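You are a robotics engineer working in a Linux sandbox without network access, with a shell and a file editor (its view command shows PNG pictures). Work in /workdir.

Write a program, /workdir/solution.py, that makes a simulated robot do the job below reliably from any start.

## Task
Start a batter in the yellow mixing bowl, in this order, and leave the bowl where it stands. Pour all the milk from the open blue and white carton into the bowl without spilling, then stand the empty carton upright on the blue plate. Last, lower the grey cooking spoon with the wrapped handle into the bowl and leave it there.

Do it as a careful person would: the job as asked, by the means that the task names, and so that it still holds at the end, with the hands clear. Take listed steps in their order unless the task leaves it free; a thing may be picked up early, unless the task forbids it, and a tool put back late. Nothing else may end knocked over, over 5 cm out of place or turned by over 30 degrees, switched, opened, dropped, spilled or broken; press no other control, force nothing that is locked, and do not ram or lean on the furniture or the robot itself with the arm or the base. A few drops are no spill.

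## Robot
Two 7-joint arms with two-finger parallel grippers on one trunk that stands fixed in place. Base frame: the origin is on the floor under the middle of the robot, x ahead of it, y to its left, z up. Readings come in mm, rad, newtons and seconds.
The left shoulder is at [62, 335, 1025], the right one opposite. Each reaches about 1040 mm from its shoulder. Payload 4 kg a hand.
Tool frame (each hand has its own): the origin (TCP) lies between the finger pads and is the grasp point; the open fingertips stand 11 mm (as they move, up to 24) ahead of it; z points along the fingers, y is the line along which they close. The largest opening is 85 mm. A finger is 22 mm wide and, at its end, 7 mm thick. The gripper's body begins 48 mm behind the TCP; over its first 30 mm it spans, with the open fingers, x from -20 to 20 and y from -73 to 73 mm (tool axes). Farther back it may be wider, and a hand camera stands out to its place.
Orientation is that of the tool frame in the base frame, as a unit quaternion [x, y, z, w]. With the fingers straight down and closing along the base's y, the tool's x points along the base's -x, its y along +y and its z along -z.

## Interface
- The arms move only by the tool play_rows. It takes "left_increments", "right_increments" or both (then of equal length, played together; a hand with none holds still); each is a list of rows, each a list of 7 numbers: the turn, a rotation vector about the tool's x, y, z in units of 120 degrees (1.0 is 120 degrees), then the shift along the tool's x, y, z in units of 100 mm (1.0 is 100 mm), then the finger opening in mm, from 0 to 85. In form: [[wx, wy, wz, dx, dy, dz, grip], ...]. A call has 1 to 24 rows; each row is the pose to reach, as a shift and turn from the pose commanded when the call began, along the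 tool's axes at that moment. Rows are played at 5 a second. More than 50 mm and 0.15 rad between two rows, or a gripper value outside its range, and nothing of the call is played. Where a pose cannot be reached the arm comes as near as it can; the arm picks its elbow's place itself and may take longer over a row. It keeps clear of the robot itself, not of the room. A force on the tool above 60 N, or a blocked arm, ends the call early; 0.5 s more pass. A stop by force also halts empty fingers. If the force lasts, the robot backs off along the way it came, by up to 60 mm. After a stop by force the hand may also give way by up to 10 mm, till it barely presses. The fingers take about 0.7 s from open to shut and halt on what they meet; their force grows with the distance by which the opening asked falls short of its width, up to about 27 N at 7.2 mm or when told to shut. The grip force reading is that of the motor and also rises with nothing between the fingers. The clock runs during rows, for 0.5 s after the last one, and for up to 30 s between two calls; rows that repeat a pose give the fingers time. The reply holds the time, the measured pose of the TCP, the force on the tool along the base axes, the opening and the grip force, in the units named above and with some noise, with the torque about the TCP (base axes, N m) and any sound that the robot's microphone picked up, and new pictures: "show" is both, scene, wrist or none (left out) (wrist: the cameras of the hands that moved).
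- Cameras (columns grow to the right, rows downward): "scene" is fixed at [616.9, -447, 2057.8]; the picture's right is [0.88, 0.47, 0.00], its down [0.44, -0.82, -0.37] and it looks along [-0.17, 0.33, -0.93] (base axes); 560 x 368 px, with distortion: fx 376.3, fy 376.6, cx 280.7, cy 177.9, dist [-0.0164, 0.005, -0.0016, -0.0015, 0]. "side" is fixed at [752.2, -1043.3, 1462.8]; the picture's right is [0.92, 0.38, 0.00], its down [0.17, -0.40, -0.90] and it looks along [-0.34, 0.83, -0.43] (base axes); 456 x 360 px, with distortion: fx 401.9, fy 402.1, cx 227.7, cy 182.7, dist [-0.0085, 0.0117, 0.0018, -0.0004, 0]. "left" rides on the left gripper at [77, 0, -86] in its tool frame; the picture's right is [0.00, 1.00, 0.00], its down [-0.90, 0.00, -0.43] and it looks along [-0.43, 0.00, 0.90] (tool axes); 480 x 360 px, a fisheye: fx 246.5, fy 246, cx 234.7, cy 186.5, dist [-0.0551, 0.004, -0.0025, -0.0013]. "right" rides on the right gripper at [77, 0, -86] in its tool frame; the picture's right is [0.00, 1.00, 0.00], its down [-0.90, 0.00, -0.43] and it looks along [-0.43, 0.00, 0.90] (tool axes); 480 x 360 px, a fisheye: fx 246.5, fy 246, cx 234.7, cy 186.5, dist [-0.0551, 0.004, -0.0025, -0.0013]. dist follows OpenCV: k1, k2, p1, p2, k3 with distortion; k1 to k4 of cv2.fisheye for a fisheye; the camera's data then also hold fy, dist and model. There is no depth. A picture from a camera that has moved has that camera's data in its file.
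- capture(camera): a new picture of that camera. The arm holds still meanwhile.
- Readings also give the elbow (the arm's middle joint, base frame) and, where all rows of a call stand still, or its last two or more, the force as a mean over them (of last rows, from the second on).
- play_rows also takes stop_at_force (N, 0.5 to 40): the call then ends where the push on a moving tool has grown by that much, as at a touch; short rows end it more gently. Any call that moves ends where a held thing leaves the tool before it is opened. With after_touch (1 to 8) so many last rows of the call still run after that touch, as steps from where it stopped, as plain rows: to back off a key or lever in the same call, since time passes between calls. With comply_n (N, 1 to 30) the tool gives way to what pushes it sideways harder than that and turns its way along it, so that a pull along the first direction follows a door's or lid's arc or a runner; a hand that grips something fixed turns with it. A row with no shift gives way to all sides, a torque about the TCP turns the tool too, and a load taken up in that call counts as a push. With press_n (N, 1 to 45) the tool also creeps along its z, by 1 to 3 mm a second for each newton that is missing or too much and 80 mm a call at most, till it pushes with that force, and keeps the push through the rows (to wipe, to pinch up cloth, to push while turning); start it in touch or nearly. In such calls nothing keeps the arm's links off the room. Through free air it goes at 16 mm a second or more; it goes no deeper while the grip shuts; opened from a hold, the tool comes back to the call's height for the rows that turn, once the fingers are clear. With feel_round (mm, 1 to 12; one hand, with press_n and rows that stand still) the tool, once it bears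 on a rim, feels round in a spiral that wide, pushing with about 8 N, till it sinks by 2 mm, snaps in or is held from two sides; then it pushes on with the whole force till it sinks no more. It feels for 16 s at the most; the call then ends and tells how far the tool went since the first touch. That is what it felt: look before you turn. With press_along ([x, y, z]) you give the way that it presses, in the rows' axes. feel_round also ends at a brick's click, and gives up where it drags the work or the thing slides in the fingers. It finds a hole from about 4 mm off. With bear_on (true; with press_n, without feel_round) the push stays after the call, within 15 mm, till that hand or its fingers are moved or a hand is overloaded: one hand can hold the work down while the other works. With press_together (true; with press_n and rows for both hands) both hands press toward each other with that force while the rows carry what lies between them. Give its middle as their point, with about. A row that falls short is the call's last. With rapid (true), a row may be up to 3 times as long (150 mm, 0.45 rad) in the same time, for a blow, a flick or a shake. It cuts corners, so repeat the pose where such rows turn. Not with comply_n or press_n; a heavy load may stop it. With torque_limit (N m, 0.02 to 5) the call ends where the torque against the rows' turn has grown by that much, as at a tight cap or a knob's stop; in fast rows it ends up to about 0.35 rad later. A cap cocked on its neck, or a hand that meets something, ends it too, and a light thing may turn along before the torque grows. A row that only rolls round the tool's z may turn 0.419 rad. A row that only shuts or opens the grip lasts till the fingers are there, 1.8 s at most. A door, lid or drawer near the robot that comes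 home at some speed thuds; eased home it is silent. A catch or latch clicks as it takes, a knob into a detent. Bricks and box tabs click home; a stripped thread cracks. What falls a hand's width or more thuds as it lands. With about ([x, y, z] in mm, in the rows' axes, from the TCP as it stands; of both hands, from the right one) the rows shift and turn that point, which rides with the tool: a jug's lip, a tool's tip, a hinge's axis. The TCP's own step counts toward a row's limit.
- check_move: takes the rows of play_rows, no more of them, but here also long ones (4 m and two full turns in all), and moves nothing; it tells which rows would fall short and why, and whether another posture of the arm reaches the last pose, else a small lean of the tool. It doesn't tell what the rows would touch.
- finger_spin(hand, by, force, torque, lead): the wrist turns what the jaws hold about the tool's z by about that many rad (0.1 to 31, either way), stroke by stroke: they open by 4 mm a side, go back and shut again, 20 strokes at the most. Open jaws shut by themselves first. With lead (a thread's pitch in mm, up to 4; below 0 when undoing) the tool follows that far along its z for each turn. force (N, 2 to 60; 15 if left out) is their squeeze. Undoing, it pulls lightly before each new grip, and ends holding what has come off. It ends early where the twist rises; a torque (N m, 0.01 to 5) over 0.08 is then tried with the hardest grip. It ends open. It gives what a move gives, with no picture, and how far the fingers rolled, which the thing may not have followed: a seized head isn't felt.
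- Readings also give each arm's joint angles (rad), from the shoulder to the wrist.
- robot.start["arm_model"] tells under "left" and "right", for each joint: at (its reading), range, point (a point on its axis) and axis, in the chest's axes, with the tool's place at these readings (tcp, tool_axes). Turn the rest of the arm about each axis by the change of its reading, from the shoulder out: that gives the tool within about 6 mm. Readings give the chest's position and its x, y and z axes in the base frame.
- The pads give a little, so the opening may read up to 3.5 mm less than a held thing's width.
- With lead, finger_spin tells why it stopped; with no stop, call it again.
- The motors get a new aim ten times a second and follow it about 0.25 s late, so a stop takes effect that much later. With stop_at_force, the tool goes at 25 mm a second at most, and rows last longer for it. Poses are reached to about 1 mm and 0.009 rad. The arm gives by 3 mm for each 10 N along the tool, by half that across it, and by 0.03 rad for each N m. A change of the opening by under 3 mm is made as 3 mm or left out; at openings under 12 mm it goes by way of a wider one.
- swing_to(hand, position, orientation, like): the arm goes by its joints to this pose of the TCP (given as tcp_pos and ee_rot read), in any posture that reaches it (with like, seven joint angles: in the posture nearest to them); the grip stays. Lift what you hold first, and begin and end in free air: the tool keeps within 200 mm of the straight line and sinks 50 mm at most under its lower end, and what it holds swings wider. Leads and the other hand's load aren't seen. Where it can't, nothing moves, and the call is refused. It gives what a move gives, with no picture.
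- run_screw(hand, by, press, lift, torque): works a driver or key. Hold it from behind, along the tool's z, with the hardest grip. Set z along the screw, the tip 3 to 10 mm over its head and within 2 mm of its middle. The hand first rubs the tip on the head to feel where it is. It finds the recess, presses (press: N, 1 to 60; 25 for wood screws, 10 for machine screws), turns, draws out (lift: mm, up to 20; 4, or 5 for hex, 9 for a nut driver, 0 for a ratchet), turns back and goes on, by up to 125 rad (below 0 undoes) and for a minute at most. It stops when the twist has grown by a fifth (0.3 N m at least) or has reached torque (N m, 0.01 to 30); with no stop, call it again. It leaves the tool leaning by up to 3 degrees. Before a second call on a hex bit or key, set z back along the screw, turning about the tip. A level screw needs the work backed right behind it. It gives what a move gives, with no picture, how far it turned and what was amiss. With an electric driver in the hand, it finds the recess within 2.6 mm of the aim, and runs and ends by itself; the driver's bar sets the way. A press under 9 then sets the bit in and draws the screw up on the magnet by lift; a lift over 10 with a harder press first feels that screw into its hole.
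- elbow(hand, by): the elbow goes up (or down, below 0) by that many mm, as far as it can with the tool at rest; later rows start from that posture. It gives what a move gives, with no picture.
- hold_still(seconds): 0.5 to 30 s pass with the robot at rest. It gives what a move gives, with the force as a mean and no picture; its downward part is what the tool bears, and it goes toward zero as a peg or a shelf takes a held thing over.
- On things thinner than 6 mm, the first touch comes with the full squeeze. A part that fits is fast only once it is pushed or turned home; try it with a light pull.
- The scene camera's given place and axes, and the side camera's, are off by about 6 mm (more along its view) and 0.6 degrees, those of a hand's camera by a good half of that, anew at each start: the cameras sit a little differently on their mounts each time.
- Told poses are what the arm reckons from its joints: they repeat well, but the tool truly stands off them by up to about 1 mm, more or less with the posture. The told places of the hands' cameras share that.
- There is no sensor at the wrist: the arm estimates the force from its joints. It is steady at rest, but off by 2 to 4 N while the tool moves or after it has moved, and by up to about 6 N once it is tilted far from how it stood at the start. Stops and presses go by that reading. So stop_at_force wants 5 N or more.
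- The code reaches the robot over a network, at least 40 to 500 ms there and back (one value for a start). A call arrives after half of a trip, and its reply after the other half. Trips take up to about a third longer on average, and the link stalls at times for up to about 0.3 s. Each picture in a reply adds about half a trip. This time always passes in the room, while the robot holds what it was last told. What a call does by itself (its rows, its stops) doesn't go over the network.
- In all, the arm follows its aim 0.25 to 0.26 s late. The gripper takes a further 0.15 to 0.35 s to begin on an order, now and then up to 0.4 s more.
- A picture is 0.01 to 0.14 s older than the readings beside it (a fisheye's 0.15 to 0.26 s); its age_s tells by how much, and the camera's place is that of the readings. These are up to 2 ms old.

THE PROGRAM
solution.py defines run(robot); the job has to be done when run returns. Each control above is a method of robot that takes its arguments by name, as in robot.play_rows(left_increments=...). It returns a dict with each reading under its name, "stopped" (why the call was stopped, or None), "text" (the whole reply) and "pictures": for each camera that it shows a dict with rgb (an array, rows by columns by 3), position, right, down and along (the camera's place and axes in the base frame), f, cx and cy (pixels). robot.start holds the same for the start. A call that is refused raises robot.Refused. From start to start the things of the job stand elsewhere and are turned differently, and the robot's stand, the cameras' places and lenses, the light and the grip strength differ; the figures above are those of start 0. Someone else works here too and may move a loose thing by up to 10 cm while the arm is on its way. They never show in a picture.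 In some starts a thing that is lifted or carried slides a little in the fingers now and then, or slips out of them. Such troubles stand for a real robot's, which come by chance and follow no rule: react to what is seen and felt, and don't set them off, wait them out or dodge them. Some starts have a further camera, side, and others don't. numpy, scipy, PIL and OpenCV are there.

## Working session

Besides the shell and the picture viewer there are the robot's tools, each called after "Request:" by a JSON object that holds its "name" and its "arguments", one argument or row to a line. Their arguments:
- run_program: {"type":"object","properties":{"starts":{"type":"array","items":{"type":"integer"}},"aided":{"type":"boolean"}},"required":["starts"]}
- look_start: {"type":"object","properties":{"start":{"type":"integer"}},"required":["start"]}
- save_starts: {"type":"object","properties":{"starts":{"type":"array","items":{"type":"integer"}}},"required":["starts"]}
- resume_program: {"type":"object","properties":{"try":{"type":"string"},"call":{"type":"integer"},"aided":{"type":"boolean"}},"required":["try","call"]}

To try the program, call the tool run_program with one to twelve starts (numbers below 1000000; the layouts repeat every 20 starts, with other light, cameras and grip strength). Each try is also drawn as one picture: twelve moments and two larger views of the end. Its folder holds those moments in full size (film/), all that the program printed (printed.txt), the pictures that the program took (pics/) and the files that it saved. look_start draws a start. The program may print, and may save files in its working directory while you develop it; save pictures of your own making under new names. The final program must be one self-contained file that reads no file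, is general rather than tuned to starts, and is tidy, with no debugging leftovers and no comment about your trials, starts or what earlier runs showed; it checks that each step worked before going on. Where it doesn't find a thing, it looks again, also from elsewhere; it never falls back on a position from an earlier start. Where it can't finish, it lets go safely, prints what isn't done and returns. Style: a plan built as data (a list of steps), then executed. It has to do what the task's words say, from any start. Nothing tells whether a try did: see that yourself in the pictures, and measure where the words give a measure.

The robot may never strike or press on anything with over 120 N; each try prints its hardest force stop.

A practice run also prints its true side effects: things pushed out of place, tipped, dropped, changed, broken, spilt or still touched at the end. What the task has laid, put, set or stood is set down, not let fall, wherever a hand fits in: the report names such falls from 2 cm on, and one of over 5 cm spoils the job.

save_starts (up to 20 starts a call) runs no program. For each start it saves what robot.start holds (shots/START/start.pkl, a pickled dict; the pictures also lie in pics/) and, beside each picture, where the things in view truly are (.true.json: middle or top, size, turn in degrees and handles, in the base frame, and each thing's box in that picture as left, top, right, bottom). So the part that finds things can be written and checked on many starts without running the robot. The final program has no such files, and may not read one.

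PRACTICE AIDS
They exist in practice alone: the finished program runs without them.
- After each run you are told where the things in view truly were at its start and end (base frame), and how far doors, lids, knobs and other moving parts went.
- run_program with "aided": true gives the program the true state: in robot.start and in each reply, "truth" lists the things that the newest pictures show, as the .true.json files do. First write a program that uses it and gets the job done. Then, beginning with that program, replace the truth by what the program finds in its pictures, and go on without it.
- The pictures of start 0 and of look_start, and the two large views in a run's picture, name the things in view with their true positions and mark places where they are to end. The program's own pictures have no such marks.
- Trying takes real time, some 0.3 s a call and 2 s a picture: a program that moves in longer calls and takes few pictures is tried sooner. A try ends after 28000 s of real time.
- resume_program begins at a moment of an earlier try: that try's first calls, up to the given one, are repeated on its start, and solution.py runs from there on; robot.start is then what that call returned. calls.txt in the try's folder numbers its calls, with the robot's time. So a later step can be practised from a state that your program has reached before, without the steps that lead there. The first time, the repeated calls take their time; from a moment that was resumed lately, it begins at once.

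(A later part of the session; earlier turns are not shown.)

View /workdir/pics/z.png

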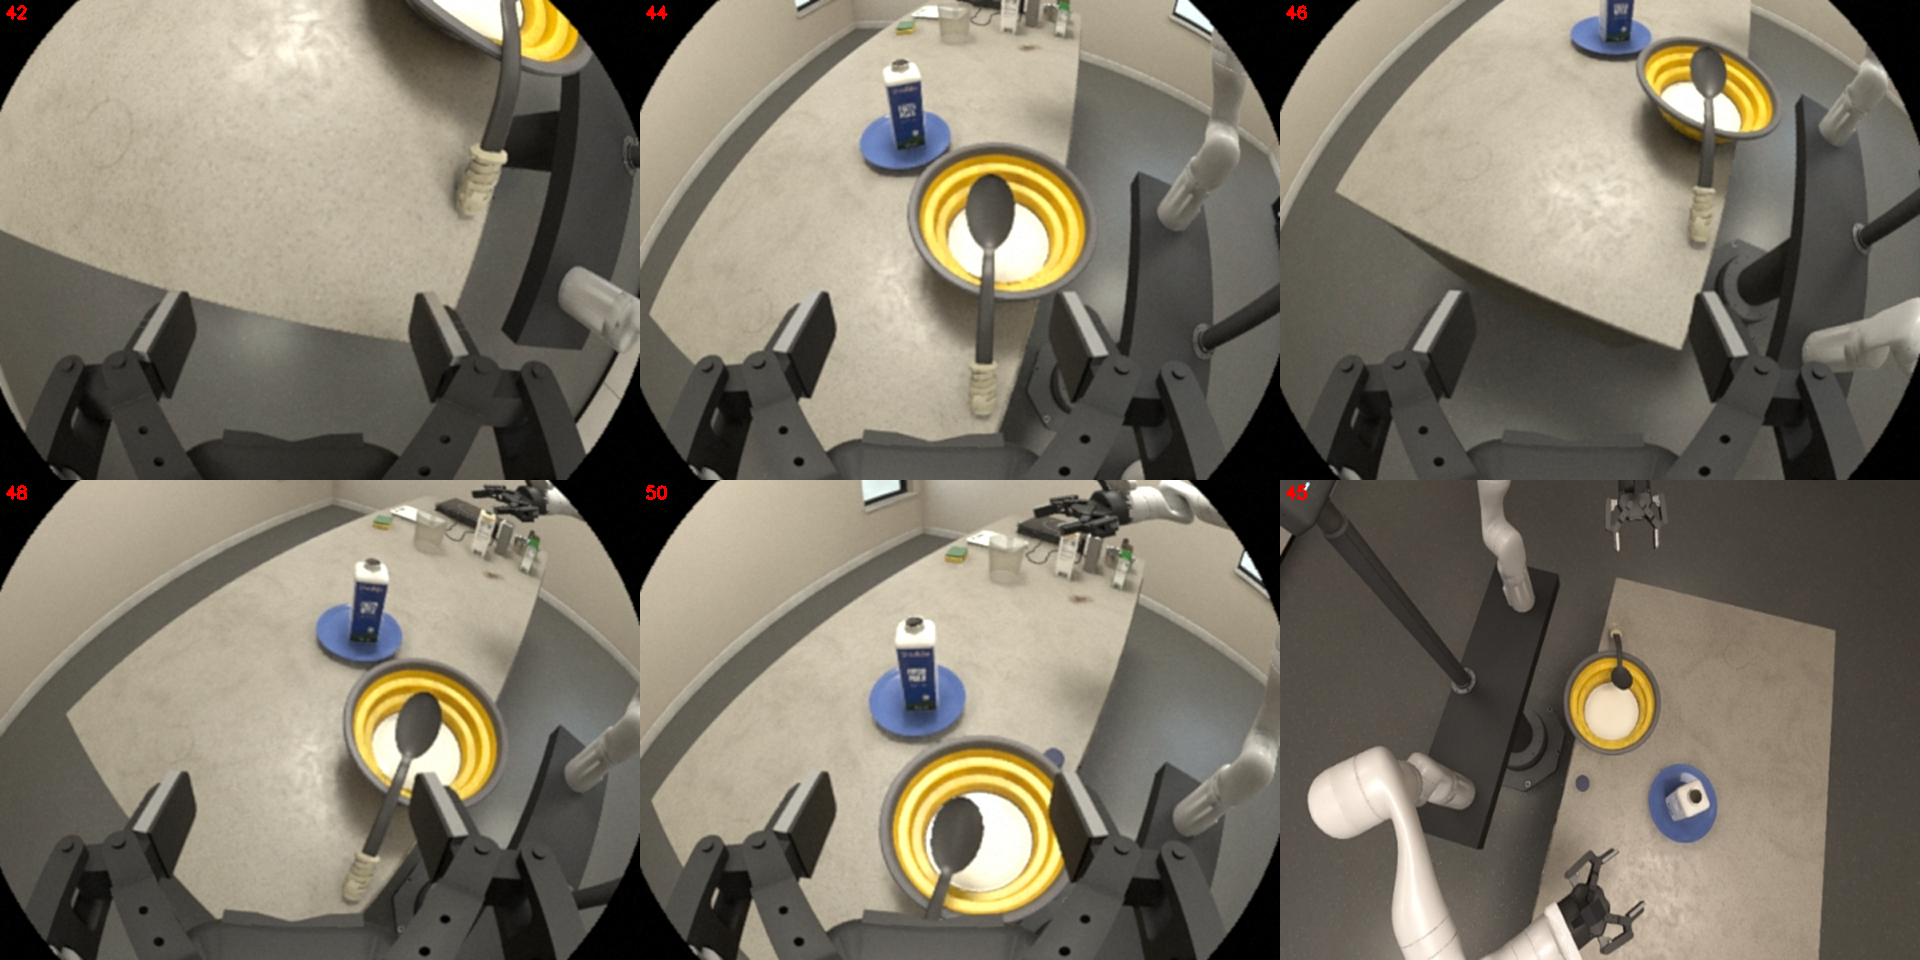

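```bash
cd /workdir; wc -l src/*.py; cat src/p1_geometry.py src/p2_camera.py src/p3_shapes.py
```

```text
  105 src/p1_geometry.py
  143 src/p2_camera.py
  138 src/p3_shapes.py
  108 src/p4_things.py
  137 src/p5_arm.py
  173 src/p6_kitchen.py
  250 src/p7_steps.py
 1054 total
"""Pour the milk into the bowl, stand the carton on the plate, lay the spoon in the bowl.

Lengths are in mm and angles in degrees. A pose is a 4 x 4 matrix in the base frame.
A thing's own frame has its origin at the level that the thing stands on, with z up.
"""
from contextlib import suppress
from dataclasses import dataclass
from itertools import product
from typing import Callable

import cv2
import numpy as np
from scipy.ndimage import gaussian_filter1d
from scipy.spatial.transform import Rotation

X, Y, Z = np.eye(3)


# ---------------------------------------------------------------- geometry

def pose(axes=np.eye(3), place=(0, 0, 0)):
    result = np.eye(4)
    result[:3, :3], result[:3, 3] = axes, place
    return result


def shift(x, y, z):
    return pose(place=(x, y, z))


def up(height):
    return shift(0, 0, height)


def turn(axis, degrees):
    return pose(Rotation.from_rotvec(axis * np.radians(degrees)).as_matrix())


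def nudge(step):
    """The pose of a shift (first three numbers) and a rotation vector (last three)."""
    return pose(Rotation.from_rotvec(np.radians(step[3:])).as_matrix(), step[:3])


def inverse(frame):
    return np.linalg.inv(frame)


def apply(frame, points):
    return np.asarray(points, float) @ frame[:3, :3].T + frame[:3, 3]


def place_of(frame):
    return frame[:3, 3]


def bearing(vector):
    return np.degrees(np.arctan2(vector[1], vector[0]))


def yaw_of(frame):
    return bearing(frame[:3, 0])


def lean_of(frame):
    return np.degrees(np.arccos(np.clip(frame[2, 2], -1, 1)))


def standing(place, yaw=0):
    return shift(*place) @ turn(Z, yaw)


def tilt_of(frame):
    """What is left of a pose when its place and its yaw are taken away."""
    return inverse(standing(place_of(frame), yaw_of(frame))) @ frame


def spacing(a, b):
    """The level distance between two poses."""
    return np.linalg.norm((place_of(a) - place_of(b))[:2])


def gap(a, b):
    """The distance and the angle between two poses."""
    angle = Rotation.from_matrix(a[:3, :3].T @ b[:3, :3]).magnitude()
    return np.linalg.norm(place_of(a) - place_of(b)), np.degrees(angle)


def line(a, b, mm, degrees):
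    """Even steps from one pose to another."""
    distance, angle = gap(a, b)
    count = max(1, int(np.ceil(max(distance / mm, angle / degrees))))
    spin = Rotation.from_matrix(a[:3, :3].T @ b[:3, :3]).as_rotvec()
    return [pose(a[:3, :3] @ Rotation.from_rotvec(spin * t).as_matrix(),
                 place_of(a) * (1 - t) + place_of(b) * t)
            for t in np.arange(1, count + 1) / count]


def pointing(pitch):
    """The tool with its fingers along x, pitched down by so much, its camera uppermost."""
    return turn(Y, pitch) @ pose(np.column_stack([Z, -Y, X]))


def ring(radius, height, count=36):
    angle = np.linspace(0, 2 * np.pi, count + 1)
    return np.column_stack([radius * np.cos(angle), radius * np.sin(angle), np.full(count + 1, height)])


# ---------------------------------------------------------------- pictures

SURE, FAIR, DOUBTFUL = 0.68, 0.58, 0.42     # grades of a fit's quality


class View:
    """A picture in Lab colours, with its camera model and the part of it that shows the room."""

    def __init__(self, picture, eye=None):
        self.lab = cv2.cvtColor(picture["rgb"].astype(np.float32) / 255, cv2.COLOR_RGB2Lab)
        self.eye = np.array(picture["position"] if eye is None else eye, float)
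        self.axes = Rotation.from_matrix([picture[k] for k in ("right", "down", "along")]).as_matrix()
        self.focal = np.array([picture["f"], picture.get("fy", picture["f"])])
        self.centre = np.array([picture["cx"], picture["cy"]])
        self.fisheye = picture.get("model") == "fisheye"
        self.dist = np.pad(np.array(picture.get("dist", []), float), (0, 5))
        self.clear = cv2.erode((picture["rgb"].max(axis=2) > 3).astype(np.float32), np.ones((5, 5)))

    def pixels(self, points):
        x, y, z = np.moveaxis((np.asarray(points, float) - self.eye) @ self.axes.T, -1, 0)
        k = self.dist
        if self.fisheye:
            radius = np.maximum(np.hypot(x, y), 1e-9)
            t = np.minimum(np.arctan2(radius, z), 1.5)
            gain = t * np.polyval([k[3], k[2], k[1], k[0], 1], t * t) / radius
            u, v = x * gain, y * gain
        else:
            x, y = x / np.maximum(z, 1), y / np.maximum(z, 1)
            r2 = np.minimum(x * x + y * y, 2)
            gain = np.polyval([k[4], k[1], k[0], 1], r2)
            u = x * gain + 2 * k[2] * x * y + k[3] * (r2 + 2 * x * x)
            v = y * gain + 2 * k[3] * x * y + k[2] * (r2 + 2 * y * y)
        return np.stack([u, v], -1) * self.focal + self.centre

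    def colours(self, pixels):
        return self.sample(self.lab, pixels, cv2.BORDER_REPLICATE)

    def shows(self, pixels):
        return self.sample(self.clear, pixels, cv2.BORDER_CONSTANT) > 0.99

    def hide(self, points):
        """Leave out what lies within the outline of these points."""
        ahead = points[(points - self.eye) @ self.axes[2] > 0]
        if len(ahead):
            cv2.fillConvexPoly(self.clear, cv2.convexHull(self.pixels(ahead).astype(np.int32)), 0)

    @staticmethod
    def sample(image, pixels, border):
        grid = np.asarray(pixels, np.float32).reshape(len(pixels), -1, 2)
        values = cv2.remap(image, grid, None, cv2.INTER_LINEAR, borderMode=border)
        return values.reshape(np.shape(pixels)[:-1] + image.shape[2:])


def edge_evidence(view, frame, edges, steps):
    """Look across each visible edge of a shape for the step of colour that belongs there.

    Returns the evidence (0 to 1) at half-unit offsets, and how many units each edge moves
    under each of the steps. A unit is a pixel, or more where a thing is seen from close by.
    """
    along = np.linspace(0.1, 0.9, 5)[:, None]
    points = edges[:, None, 0] * (1 - along) + edges[:, None, 1] * along
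    pixels = view.pixels(apply(frame, points))
    tangent = pixels[:, -1] - pixels[:, 0]
    length = np.linalg.norm(tangent, axis=1)
    seen = view.shows(pixels).all(axis=1) & (length > 0.5)
    if seen.sum() < 8:
        return None, None
    edges, middle, pixels = edges[seen], points[seen, 2], pixels[seen]
    normal = tangent[seen, ::-1] * (-1, 1) / length[seen, None]
    inward = view.pixels(apply(frame, middle + 0.05 * (edges[:, 2] - middle))) - pixels[:, 2]
    normal *= np.where((inward * normal).sum(axis=1) < 0, -1, 1)[:, None]
    unit = np.maximum(1, 0.6 * view.focal[0] / np.linalg.norm(apply(frame, middle) - view.eye, axis=1))
    moved = [view.pixels(apply(frame @ nudge(step / 20), middle)) - pixels[:, 2] for step in steps]
    slopes = 20 * np.einsum("kni,ni->nk", moved, normal) / unit[:, None]

    reach = int(np.clip(3.5 * np.linalg.norm(slopes, axis=1).max(), 6, 50))
    offsets = np.arange(-2 * reach - 2, 2 * reach + 3) / 2
    across = offsets[:, None] * (normal * unit[:, None])[:, None, None]
    profile = gaussian_filter1d(view.colours(pixels[:, :, None] + across).mean(axis=1), 1, axis=1)
    change = profile[:, 4:] - profile[:, :-4]
    cue = edges[:, None, 3]
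    strength = np.where(cue.any(axis=2), np.maximum((change * cue).sum(axis=2), 0),
                        np.linalg.norm(change * (1, 2, 2), axis=2))
    return strength / (strength + 8), slopes


def best_alignment(evidence, slopes, random):
    """Search, from coarse to fine, for the mix of steps that puts most edges on evidence."""
    count, size = slopes.shape
    middle = evidence.shape[1] // 2
    best, scatter = np.zeros(size), np.eye(size)
    for _ in range(6):
        mixes = best + random.standard_normal((2500, size)) @ scatter.T
        blur = np.clip(0.4 * np.median(np.linalg.norm(slopes @ scatter, axis=1)), 0.5, 3)
        sharp = gaussian_filter1d(evidence, blur, axis=1) - gaussian_filter1d(evidence, 8, axis=1) / 2
        index = np.clip(np.rint(2 * mixes @ slopes.T).astype(int) + middle, 0, 2 * middle)
        score = sharp[np.arange(count), index].mean(axis=1) - 0.004 * (mixes ** 2).sum(axis=1)
        elite = mixes[np.argsort(-score)[:40]]
        best = elite[:4].mean(axis=0)
        scatter = np.linalg.cholesky(np.atleast_2d(np.cov(elite.T)) + 0.06 * scatter @ scatter.T)
    return best


def nearest_alignment(evidence, slopes, random):
    """The mix of steps that draws the edges onto the peaks of evidence next to them."""
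    offset, weight = nearest_peaks(evidence)
    weighted = slopes.T * weight / (1 + offset ** 2)
    return np.linalg.solve(weighted @ slopes + 0.02 * np.eye(slopes.shape[1]), weighted @ offset)


def nearest_peaks(evidence):
    """Each edge's offset to the strongest peak within two units, and that peak's height."""
    middle = evidence.shape[1] // 2
    near = evidence[:, middle - 5:middle + 6]
    peaks = np.where((near[:, 1:-1] >= near[:, :-2]) & (near[:, 1:-1] >= near[:, 2:]), near[:, 1:-1], 0)
    rows, index = np.arange(len(near)), peaks.argmax(axis=1)
    before, top, after = (near[rows, index + k] for k in range(3))
    fine = np.clip((after - before) / 2 / np.maximum(2 * top - before - after, 1e-6), -0.5, 0.5)
    return (index - 4 + fine) / 2, peaks[rows, index]


def fit(view, shape, frame, spread, pivot=np.eye(4), in_view=0.2):
    """Move a shape until its edges lie on those in the picture.

    spread tells how unsure the pose is: three shifts and three turns in the axes of the pivot,
    a pose in the thing's frame. Returns the pose and its quality: the share of the edges in view
    that the picture bears out, lessened where fewer than in_view of all edges are in view.
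    """
    random = np.random.default_rng(0)
    steps = np.diag(np.array(spread, float))[np.nonzero(spread)]
    centred = frame @ pivot
    for scale, align in [(1, best_alignment), (0.3, best_alignment)] + [(0.3, nearest_alignment)] * 3:
        parts = shape(apply(pivot @ inverse(centred), view.eye))
        parts[:, :3] = apply(inverse(pivot), parts[:, :3])
        evidence, slopes = edge_evidence(view, centred, parts, steps * scale)
        if evidence is None:
            return frame, 0.0
        centred = centred @ nudge(align(evidence, slopes, random) @ steps * scale)
    offset, weight = nearest_peaks(evidence)
    borne_out = np.sum((np.abs(offset) < 1.25) & (weight > 0.3))
    return centred @ inverse(pivot), borne_out / max(len(offset), in_view * len(parts))


# ---------------------------------------------------------------- shapes
# A shape gives the edges that are seen from an eye in its own frame. An edge is four vectors:
# its start, its end, a point on its inner side, and how that side differs in Lab colour.

BOWL_RADIUS, BOWL_FOOT, BOWL_HEIGHT, CARTON_HEIGHT, PLATE_FLOOR = 140, 90, 113, 197, 7
ANY, LIGHTER, DARKER = (0, 0, 0), (1, 0, 0), (-1, 0, 0)
YELLOWER, BLUER, CREAMIER = (0, 0, 1), (0, 0, -1.5), (0.2, 0, 3)


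def edges(path, inner, cue):
    path = np.asarray(path, float)
    return np.stack(np.broadcast_arrays(path[:-1], path[1:], inner, cue), axis=1)


def straight(start, end, count, inner, cue):
    return edges(np.linspace(start, end, count + 1), inner, cue)


def finger_shape(eye):
    """The pads of the wide open gripper, in the tool frame."""
    parts = []
    for s in (-1, 1):
        pad, strip, back = s * 42.5, s * 44.15, s * 49.35
        parts += [straight((11, strip, -24), (11, strip, 9), 4, (11, back, -8), LIGHTER),
                  straight((11, back, -24), (11, back, -4), 2, (11, pad, -14), LIGHTER),
                  straight((-11, pad, -24), (-11, pad, 8), 4, (0, pad, -8), DARKER),
                  straight((-8, pad, 11), (8, pad, 11), 3, (0, pad, 0), DARKER),
                  straight((11, s * 45, -26), (11, s * 49, -26), 1, (11, s * 47, 0), LIGHTER),
                  straight((-11, pad, -26), (-11, s * 45, -26), 1, (0, s * 44, -26), DARKER)]
    return np.concatenate(parts)


def hand_blocks(opening):
    """The corners of the parts of the gripper that its own camera sees, in the tool frame."""
    pad, tip = opening / 2, 12 + 13 * np.sqrt(max(0, 1 - opening / 85))
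    blocks = [[(x, s * y, z) for s in (-1, 1) for x, y, z in ((12, 21, -46), (20, 45, -60), (50, 45, -95))]]
    for s in (-1, 1):
        blocks.append([(x, s * y, z) for x in (-12, 12) for y in (pad - 0.5, pad + 11) for z in (tip - 40, tip)])
        blocks.append([(18, s * y, z) for y, z in ((pad - 1, tip - 38), (pad + 25, tip - 39), (8, -72), (60, -72))])
    return blocks


def rounded_square(half, corner, height):
    angle = np.radians([quarter + a for quarter in (0, 90, 180, 270) for a in (0.1, 22.5, 45, 67.5, 89.9)])
    way = np.column_stack([np.cos(angle), np.sin(angle)])
    return np.column_stack([np.sign(way) * (half - corner) + corner * way, np.full(len(way), height)])


def loop(corners, step):
    """About even steps round a polygon."""
    path = np.vstack([corners, corners[0]])
    run = np.r_[0, np.cumsum(np.linalg.norm(np.diff(path, axis=0), axis=1))]
    marks = np.linspace(0, run[-1], round(run[-1] / step))
    return np.column_stack([np.interp(marks, run, path[:, k]) for k in range(3)])


def outline(bodies, eye, step):
    """The edges round some convex bodies taken together, as seen from the eye."""
    axes = Rotation.align_vectors([Z], [bodies[0].mean(axis=0) - eye])[0].as_matrix()

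    def flat(points):
        seen = (points - eye) @ axes.T
        return (1000 * seen[:, :2] / np.maximum(seen[:, 2:], 1)).astype(np.float32)

    hulls = [body[cv2.convexHull(flat(body), returnPoints=False).ravel()] for body in bodies]
    kept = []
    for hull in hulls:
        others = [flat(other) for other in hulls if other is not hull]
        parts = edges(loop(hull, step), hull.mean(axis=0), ANY)
        kept += [part for part, middle in zip(parts, flat(parts[:, :2].mean(axis=1)))
                 if all(cv2.pointPolygonTest(other, middle.tolist(), False) < 0 for other in others)]
    return np.array(kept)


def bowl_shape(eye):
    """The rim, the top of the yellow wall, and the foot of that wall on the far side."""
    def within(parts, radius, height):
        point = parts[:, :2].mean(axis=1)
        crossing = point + (eye - point) * (height - point[:, 2:]) / (eye[2] - point[:, 2:])
        return np.linalg.norm(crossing[:, :2], axis=1) < radius

    top = edges(ring(123, 96.5, 48), (0, 0, 96.5), YELLOWER)
    foot = ring(84.5, 30, 24)
    foot = edges(foot, foot[1:] * (2, 2, 3), YELLOWER)
    lip = edges(ring(126.5, 105, 48), (0, 0, 105), YELLOWER)
    rim = np.vstack([ring(BOWL_RADIUS, 110, 48), ring(137, 114, 48), ring(139, 107, 48)])
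    open_top = within(top, 126.5, 105)
    return np.concatenate([top[open_top], lip[~open_top], foot[within(foot, 105, 80)], outline([rim], eye, 20)])


def plate_shape(eye):
    return edges(ring(100, 21, 48), (0, 0, 21), BLUER)


CARTON_BODY = np.vstack([rounded_square(33.5, 10, 2.5), rounded_square(33.5, 10, 168.5),
                         rounded_square(31, 8.5, 176), ring(17.5, 184, 20)])
CARTON_NECK = np.vstack([ring(17, 182, 20), ring(17, CARTON_HEIGHT, 20)])


def carton_shape(eye):
    """The outline, the line where the print ends under the white top, and the mouth."""
    label = edges(loop(rounded_square(33.5, 10, 166.3), 7), (0, 0, 300), LIGHTER)
    sight = eye - label[:, 0]
    facing = np.cross(label[:, 1] - label[:, 0], Z) / 7
    parts = [outline([CARTON_BODY, CARTON_NECK], eye, 8),
             label[(facing * sight).sum(axis=1) > 0.25 * np.linalg.norm(sight, axis=1)]]
    if eye[2] - CARTON_HEIGHT > 0.3 * np.linalg.norm(eye[:2]):
        parts.append(edges(ring(15.5, CARTON_HEIGHT, 12), (0, 0, CARTON_HEIGHT), DARKER))
    return np.concatenate(parts)


# The spoon as it lies, its head toward x. Each section: x, y, z, half width, half thickness.
SPOON_WRAP = np.array([(-164, -3, 12, 12, 10), (-150, -2, 14, 17, 14), (-120, -1, 19, 18, 15), (-86, 0, 24, 16, 15)])
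SPOON_BLADE = np.array([(-76, 0.5, 24, 11.3, 5), (-55, 1, 28, 10.7, 5), (-20, 1.5, 32.5, 9.8, 5), (15, 1.5, 30, 8.8, 5),
                        (42, 0.5, 21, 8, 4), (57, -1.5, 16, 8.5, 4), (72, -1.5, 12, 17, 3), (90, -1, 10, 26, 3),
                        (110, -1, 9, 31, 3), (130, -2, 8, 29, 3), (150, -4, 6, 19, 2), (161, -4, 5, 6, 2)])
SPOON_COLLAR, SPOON_TIP = np.array((-79, 0, 22)), np.array((161, -4, 5))


def flanks(sections, eye, cue):
    """The two sides of a long body with oval sections, as seen from the eye."""
    marks = np.linspace(sections[0, 0], sections[-1, 0], int(np.ptp(sections[:, 0]) / 7))
    sections = np.column_stack([np.interp(marks, sections[:, 0], column) for column in sections.T])
    middle, half = sections[:, :3], sections[:, 2:] * (0, 1, 1)
    across = np.cross(np.gradient(middle, axis=0), eye - middle) * half
    reach = half * across / np.linalg.norm(across, axis=1, keepdims=True)
    return np.concatenate([edges(middle + side * reach, middle[1:], cue) for side in (-1, 1)])


def spoon_shape(eye):
    """The flanks of the wrap, the shaft and the head, and the line where the wrap begins."""
    angle = np.arctan2(eye[2] - 22, eye[1]) + np.linspace(-0.6, 0.6, 9)
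    wide, thick = (10.5, 5) if eye[0] > -79 else (17, 15)
    collar = np.column_stack([np.full(9, -79), wide * np.cos(angle), 22 + thick * np.sin(angle)])
    return np.concatenate([flanks(SPOON_WRAP, eye, ANY), flanks(SPOON_BLADE, eye, DARKER),
                           edges(collar, collar[1:] - X, CREAMIER)])
```

```bash
cd /workdir; cat src/p4_things.py src/p5_arm.py
```

```text
# ---------------------------------------------------------------- finding things
# A pattern tells how a thing looks from above: a list of (area, other area, how they differ).

def bowl_pattern(x, y):
    r = np.hypot(x, y)
    wall = (r > 95) & (r < 118)
    return [(wall, r < 65, YELLOWER), (wall, (r > 132) & (r < 150), YELLOWER)]


def plate_pattern(x, y):
    r = np.hypot(x, y)
    return [((r > 60) & (r < 94), (r > 106) & (r < 125), BLUER)]


def carton_pattern(x, y):
    r, box = np.hypot(x, y), np.maximum(abs(x), abs(y))
    top = (box < 31) & (r > 20)
    return [(top, r < 12, LIGHTER), (top, (box > 38) & (box < 50), LIGHTER)]


def spoon_pattern(x, y):
    def patch(back, front, side, half):
        return (x > back) & (x < front) & (abs(y - side) < half)

    wrap, shaft, head = patch(-150, -88, 0, 12), patch(-72, 50, 0, 7), patch(70, 130, 0, 18)
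    return [(shaft, patch(-72, 50, 25, 7), DARKER), (shaft, patch(-72, 50, -25, 7), DARKER),
            (head, wrap, (-0.6, 0, 0)), (wrap, shaft, CREAMIER)]


@dataclass(eq=False)
class Thing:
    name: str
    shape: Callable
    pattern: Callable
    level: float                # the height at which the pattern is seen
    cell: float = 6             # the grain at which it is looked for
    yaws: range = range(1)      # the turns that look different
    twist: float = 0            # how unsure its turn is when it is first found
    body: np.ndarray = None     # points round it
    widths: tuple = ()          # the least and the most that fingers shut on it read
    play: tuple = ()            # how it may shift and turn in the fingers


BOWL = Thing("bowl", bowl_shape, bowl_pattern, 80)
PLATE = Thing("plate", plate_shape, plate_pattern, 18)
CARTON = Thing("carton", carton_shape, carton_pattern, 185, 4, range(0, 90, 15), 8,
               body=np.array(list(product((-37, 37), (-37, 37), np.linspace(0, 175, 15)))
                             + list(product((-17, 17), (-17, 17), [CARTON_HEIGHT]))),
               widths=(64, 80), play=(4, 1, 7, 0, 4, 3))
SPOON = Thing("spoon", spoon_shape, spoon_pattern, 25, 6, range(0, 360, 8), 3,
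              body=np.array([(x, y + side * (half + 3), z) for side in (-1, 1)
                             for x, y, z, half, _ in np.vstack([SPOON_WRAP, SPOON_BLADE])]),
              widths=(22, 43), play=(4, 2, 3, 2, 3, 2))


def facing(thing, frame, heading):
    """Of the frames that tell the same pose of a symmetric thing, the one nearest to a heading."""
    period = thing.yaws.stop
    return frame @ turn(Z, period * round((heading - yaw_of(frame)) / period))


def candidates(view, thing, middle, reach):
    """The likeliest poses of a thing, by its pattern, within a reach in x and y of a place."""
    def grid(half):
        marks = [np.arange(-(h // thing.cell), h // thing.cell + 1) * thing.cell for h in (*half, 0)]
        return np.stack(np.meshgrid(*marks, indexing="ij"), -1)[:, :, 0]

    offsets, spots = grid(np.add(reach, 160)), grid((160, 160))
    pixels = view.pixels(middle + offsets + thing.level * Z)
    plan, seen = view.colours(pixels), view.shows(pixels)
    if not seen.any():
        return []
    plan[~seen] = np.median(plan[seen], axis=0)
    scores = []
    for yaw in thing.yaws:
        x, y, _ = np.moveaxis(apply(turn(Z, -yaw), spots), -1, 0)
        scores.append(np.min([cv2.filter2D(plan @ np.float32(cue), -1, a / a.sum() - b / b.sum())
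                              for a, b, cue in thing.pattern(x, y)], axis=0))
    score = np.max(scores, axis=0) * (abs(offsets[..., :2]) < reach).all(axis=2)
    peaks = (score == cv2.dilate(score, np.ones((13, 13)))) & (score > 2)
    places, yaws = middle + offsets[peaks], np.array(thing.yaws)[np.argmax(scores, axis=0)[peaks]]
    return [standing(places[k], yaws[k]) for k in np.argsort(-score[peaks])[:5]]


def search(view, thing, middle, reach):
    """The best fit of a thing that stands somewhere near a place, and its quality."""
    fits = [fit(view, thing.shape, frame, (8, 8, 0, 0, 0, thing.twist), in_view=0.6)
            for frame in candidates(view, thing, middle, reach)]
    return max(fits, key=lambda found: found[1], default=(None, 0))


def rolled(degrees):
    """A turn of the spoon about the line from its collar to its tip."""
    axis = SPOON_TIP - SPOON_COLLAR
    return shift(*SPOON_TIP) @ turn(axis / np.linalg.norm(axis), degrees) @ shift(*-SPOON_TIP)


def fit_any_side_up(view, rough):
    """The best fit of the spoon near a pose, however it has rolled, and its quality."""
    fits = []
    for roll in range(0, 360, 60):
        found = rough @ rolled(roll)
        for spread in ((6, 6, 6, 15, 3, 3), (3, 3, 3, 8, 2, 2)):
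            found, quality = fit(view, spoon_shape, found, spread, up(18))
        fits.append((found, quality))
    return max(fits, key=lambda found: found[1])


# ---------------------------------------------------------------- arms

WIDE_OPEN, CAMERA_TILT, BACK_OFF, LOW_ELBOW = 85, 25.5, 85, 1100
SHOULDERS = {"left": (60, 335, 1025), "right": (60, -335, 1025)}
POSTURES = {"left": [-0.9, 0.3, -0.8, 1.8, -0.9, 1.1, 1.8], "right": [-0.3, 0.4, 0.3, 1.6, 1.3, -1.4, -0.9]}
HOMES = {"left": standing((480, 250, 1220), -70) @ pointing(35),
         "right": standing((600, -400, 1220), 45) @ pointing(20)}

# Points round the fingers, the gripper's body, its camera and the wrist, in the tool frame.
HAND = np.vstack([*product((-12, 12), (-60, 60), (-20, 10)), *product((-20, 20), (-75, 75), (-80, -60, -40)),
                  *product([105], (-25, 25), (-110, -70)), *[ring(50, z, 8) for z in range(-320, -70, 25)]])


class Setback(Exception):
    """Something did not go as planned."""


def expect(condition, otherwise):
    if not condition:
        raise Setback(otherwise)


class Arm:
    """One arm with its gripper and camera."""

    def __init__(self, robot, name):
        self.robot, self.name, self.reply = robot, name, robot.start
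        self.opening = WIDE_OPEN
        self.held = None        # the thing in the fingers
        self.grip = None        # the tool's pose in that thing's frame
        self.way_back = []      # the poses by which the hand came in from free air
        view = View(robot.start["pictures"][name])
        fingers, quality = fit(view, finger_shape, self.tool, (4, 4, 4, 0, 0, 0))
        self.mount = apply(inverse(fingers if quality > SURE else self.tool), view.eye)

    def reading(self, key):
        return self.reply[f"{self.name}_{key}"]

    @property
    def tool(self):
        return pose(Rotation.from_quat(self.reading("ee_rot")).as_matrix(), self.reading("tcp_pos"))

    @property
    def width(self):
        return self.reading("grip_width")

    @property
    def eye(self):
        return apply(self.tool, self.mount)

    @property
    def load(self):
        """The pose of the held thing."""
        return self.tool @ inverse(self.grip)

    def outward(self, frame):
        """The bearing from the shoulder to a pose."""
        return bearing(place_of(frame) - SHOULDERS[self.name])

    def watching(self, eye, target):
        """The tool pose that has the camera at the eye and the target in view above the fingers."""
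        sight = np.subtract(target, eye)
        slope = np.degrees(np.arctan2(-sight[2], np.hypot(*sight[:2])))
        return standing(eye, bearing(sight)) @ pointing(slope + 6 - CAMERA_TILT) @ shift(*-self.mount)

    def rows(self, poses):
        steps = inverse(self.tool) @ np.array(poses)
        turns = np.degrees(Rotation.from_matrix(steps[:, :3, :3]).as_rotvec()) / 120
        rows = np.column_stack([turns, steps[:, :3, 3] / 100, np.full(len(steps), self.opening)])
        return {f"{self.name}_increments": rows.tolist()}

    def reaches(self, poses):
        return "every row is in reach" in self.robot.check_move(**self.rows(poses))["text"]

    def play(self, poses, **options):
        """Pass through poses, keeping the elbow up. Returns why the arm stopped on the way, or None."""
        for first in range(0, len(poses), 12):
            if self.reading("elbow")[2] < LOW_ELBOW:
                with suppress(self.robot.Refused):
                    self.reply = self.robot.elbow(hand=self.name, by=150)
            self.reply = self.robot.play_rows(**self.rows(poses[first:first + 12]), **options)
            if self.held and self.width < 8:
                lost, self.held = self.held, None
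                raise Setback(f"the {lost.name} slipped out of the fingers")
            if self.reply["stopped"]:
                return self.reply["stopped"]
        return None

    def follow(self, poses, **options):
        stop = self.play(line(self.tool, poses[0], 45, 8) + poses[1:], **options)
        expect(not stop, f"the {self.name} arm stopped: {stop}")
        expect(np.less(gap(self.tool, poses[-1]), (10, 5)).all(), f"the {self.name} arm fell short")

    def move(self, target, mm=40, degrees=7, **options):
        self.follow(line(self.tool, target, mm, degrees), **options)

    def swing(self, target):
        self.reply = self.robot.swing_to(
            hand=self.name, position=place_of(target).tolist(), like=POSTURES[self.name],
            orientation=Rotation.from_matrix(target[:3, :3]).as_quat().tolist())
        expect(not self.reply["stopped"], f"the {self.name} arm stopped: {self.reply['stopped']}")

    def travel(self, target):
        """Cross free air, in a straight line if the arm can."""
        if self.reaches([target]):
            self.move(target)
        else:
            self.swing(target)

    def wait(self, seconds):
        """Hold still. Returns the weight that the hand reads meanwhile."""
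        self.reply = self.robot.hold_still(seconds=seconds)
        return -self.reading("ft_force")[2]

    def set_fingers(self, opening):
        self.opening = float(min(opening, WIDE_OPEN))
        self.play([self.tool])

    def let_go(self):
        """Ease the fingers open and draw them back from what they held."""
        self.held = None
        for opening in (self.width + 6, max(self.width + 12, 65)):
            self.set_fingers(opening)
        self.play(line(self.tool, self.tool @ shift(0, 0, -BACK_OFF), 12, 5))
        self.way_back = [up(120) @ self.tool]

    def withdraw(self):
        while self.way_back:
            self.play(line(self.tool, self.way_back.pop(), 20, 5))

    def go_home(self):
        """Rise over everything, and take up the usual place and posture."""
        self.opening = WIDE_OPEN
        self.play(line(self.tool, up(HOMES[self.name][2, 3] - self.tool[2, 3]) @ self.tool, 30, 5))
        self.swing(HOMES[self.name])
```

```bash
cd /workdir; cat src/p6_kitchen.py
```

```text
# ---------------------------------------------------------------- looking, taking and carrying

USUAL_WORKTOP, CARRY, TRIES = 850, 155, 6
WORKSPACE_MIDDLE, WORKSPACE_REACH = (750, 0), (400, 750)

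# Where each hand's camera goes to search the worktop, and the place that it looks at.
LOOKOUTS = {
    "left": [((520, 480, 1320), (600, 280)), ((470, 300, 1370), (720, 0)), ((450, 130, 1370), (700, -250))],
    "right": [((520, -560, 1350), (760, -300)), ((420, -620, 1350), (540, -380)), ((560, -680, 1350), (760, -520))],
}


class Kitchen:
    """Both arms, and where each thing was last seen."""

    def __init__(self, robot):
        self.robot = robot
        self.left, self.right = self.arms = Arm(robot, "left"), Arm(robot, "right")
        self.level = USUAL_WORKTOP
        self.scene_error = np.zeros(3)
        self.seen = {}
        self.bare_floor = np.inf    # the lightness of the bowl's floor without milk
        self.poured = False

    def set_level(self, level):
        self.level = level
        self.seen = {thing: up(level - frame[2, 3]) @ frame for thing, frame in self.seen.items()}

    def view(self, arm=None, subject=None):
        """A new picture from an arm's camera or the scene camera, less what the robot hides."""
        camera = arm.name if arm else "scene"
        picture = self.robot.capture(camera=camera)["pictures"][camera]
        view = View(picture, arm.eye if arm else picture["position"] - self.scene_error)
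        for other in self.arms:
            for part in hand_blocks(arm.width) if other is arm else [HAND]:
                view.hide(apply(other.tool, part))
            if other.held not in (None, subject):
                view.hide(apply(other.load, other.held.body))
        return view

    def spot(self, thing, view):
        """Search a whole picture for a thing. Returns whether it is there."""
        found, quality = search(view, thing, np.append(WORKSPACE_MIDDLE, self.level), WORKSPACE_REACH)
        if quality > SURE:
            self.seen[thing] = found
        return quality > SURE

    def find(self, thing, arm):
        """Search for a thing, from other places too if the hand is free to go there."""
        for lookout in [None] + ([] if arm.held else LOOKOUTS[arm.name]):
            if lookout:
                arm.opening = WIDE_OPEN
                arm.travel(arm.watching(lookout[0], (*lookout[1], self.level)))
            if self.spot(thing, self.view(arm)) or self.spot(thing, self.view()):
                return self.seen[thing]
        raise Setback(f"the {thing.name} is nowhere to be seen")

    def recall(self, thing, arm):
        return self.seen[thing] if thing in self.seen else self.find(thing, arm)

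    def glance(self, thing, view, height=0, least=FAIR):
        """Look for a thing at its last place. Returns whether it is still there."""
        last = self.seen[thing]
        found, quality = fit(view, thing.shape, last, (6, 6, height, 0, 0, thing.twist / 2), inverse(tilt_of(last)))
        if quality > least:
            self.seen[thing] = found
        return quality > least

    def locate(self, thing):
        """The present pose of the bowl or the plate, from whichever camera shows it."""
        for arm in (self.left, None, self.right):
            view = self.view(arm)
            if (thing in self.seen and self.glance(thing, view)) or self.spot(thing, view):
                return self.seen[thing]
        return self.find(thing, self.left)

    def clears_bowl(self, tool):
        points = apply(tool, HAND) - place_of(self.seen[BOWL])
        return ((np.hypot(*points.T[:2]) > BOWL_RADIUS + 15) | (points[:, 2] > BOWL_HEIGHT + 8)).all()

    def choose(self, arm, ways, poses):
        """The first way whose tool poses clear the bowl and are within the arm's reach."""
        for way in ways:
            if all(map(self.clears_bowl, poses(way))) and arm.reaches(poses(way)):
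                return way
        raise Setback(f"the {arm.name} arm finds no way there")

    def grasp(self, arm, thing, ways, opening):
        """Close in on a thing, looking before each stage, and shut the fingers on it.

        A way is a list of tool poses, from the first look to the grip.
        """
        way = self.choose(arm, ways, lambda way: [*way, up(CARRY) @ way[-1]])
        arm.opening = WIDE_OPEN
        arm.move(way[0])
        arm.opening = opening
        for stage in inverse(self.seen[thing]) @ way[1:]:
            if not self.glance(thing, self.view(arm), 2 * (thing is CARTON), DOUBTFUL):
                del self.seen[thing]
                raise Setback(f"the {thing.name} is not where it was")
            arm.way_back.append(arm.tool)
            arm.move(self.seen[thing] @ stage, 25, stop_at_force=10)
        arm.set_fingers(0)
        arm.way_back.clear()
        expect(thing.widths[0] < arm.width < thing.widths[1], f"the fingers did not shut on the {thing.name}")
        arm.held, arm.grip = thing, inverse(self.seen[thing]) @ arm.tool
        self.check_grip(arm)
        before = self.seen[thing]
        self.seen[thing] = standing((*arm.load[:2, 3], before[2, 3]), yaw_of(arm.load)) @ tilt_of(before)

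    def check_grip(self, arm):
        """See how the held thing lies in the fingers now. Returns how far it has slid."""
        thing, last = arm.held, arm.load
        view, middle = self.view(arm, thing), thing.body.mean(axis=0)
        for scale in (1, 3):
            found, quality = fit(view, thing.shape, last, scale * np.array(thing.play), shift(*place_of(arm.grip)))
            if quality > DOUBTFUL:
                arm.grip = inverse(found) @ arm.tool
                return np.linalg.norm(apply(found, middle) - apply(last, middle))
        raise Setback(f"the {thing.name} cannot be made out in the fingers")

    def lift(self, arm, height, mm):
        """Raise the held thing to a height over its place, and see that it came along."""
        arm.move(up(height) @ self.seen[arm.held] @ arm.grip, mm, 3)
        expect(self.check_grip(arm) < 5, f"the {arm.held.name} slid in the fingers")

    def bring(self, arm, target, headings, stages, later):
        """Carry the held thing through stages given in a target's frame, looking after each.

        That frame is turned to the first heading at which the later poses can be reached as well,
        and is returned. Where the target has been moved meanwhile, the hand starts over.
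        """
        for _ in range(TRIES):
            planned = self.locate(target)
            turned = self.choose(arm, [turn(Z, heading) for heading in headings],
                                 lambda way: [planned @ way @ stage @ arm.grip for stage in stages + later])
            for stage in stages:
                arm.move(self.seen[target] @ turned @ stage @ arm.grip, 22, 4)
                arm.way_back.append(arm.tool)
                expect(self.check_grip(arm) < 20, f"the {arm.held.name} slid in the fingers")
                if spacing(planned, self.locate(target)) > 15:
                    break
            else:
                return self.seen[target] @ turned
            arm.withdraw()
        raise Setback(f"the {target.name} does not stay in one place")

    def set_down(self, arm, spot):
        """Lower the held thing onto a spot until that bears it, and let go.

        The thing may hang lower than is known, so a touch higher up counts too if it is felt twice.
        """
        arm.play(line(arm.tool, up(arm.load[2, 3] - spot[2, 3]) @ spot @ arm.grip, 22, 4))
        support = spot[2, 3]
        for _ in range(TRIES):
            touch = arm.play(line(arm.tool, up(-12) @ spot @ arm.grip, 2, 1), stop_at_force=6)
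            if not touch or abs(arm.load[2, 3] - support) < 5:
                break
            support = arm.load[2, 3]
        self.seen[arm.held] = spot
        arm.let_go()

    def clear_hand(self, arm):
        """Put back what a hand holds, and bring it out into free air."""
        arm.withdraw()
        if arm.held:
            self.set_down(arm, self.seen[arm.held])
        elif arm.opening == 0:
            arm.let_go()
        arm.withdraw()
        arm.go_home()
```

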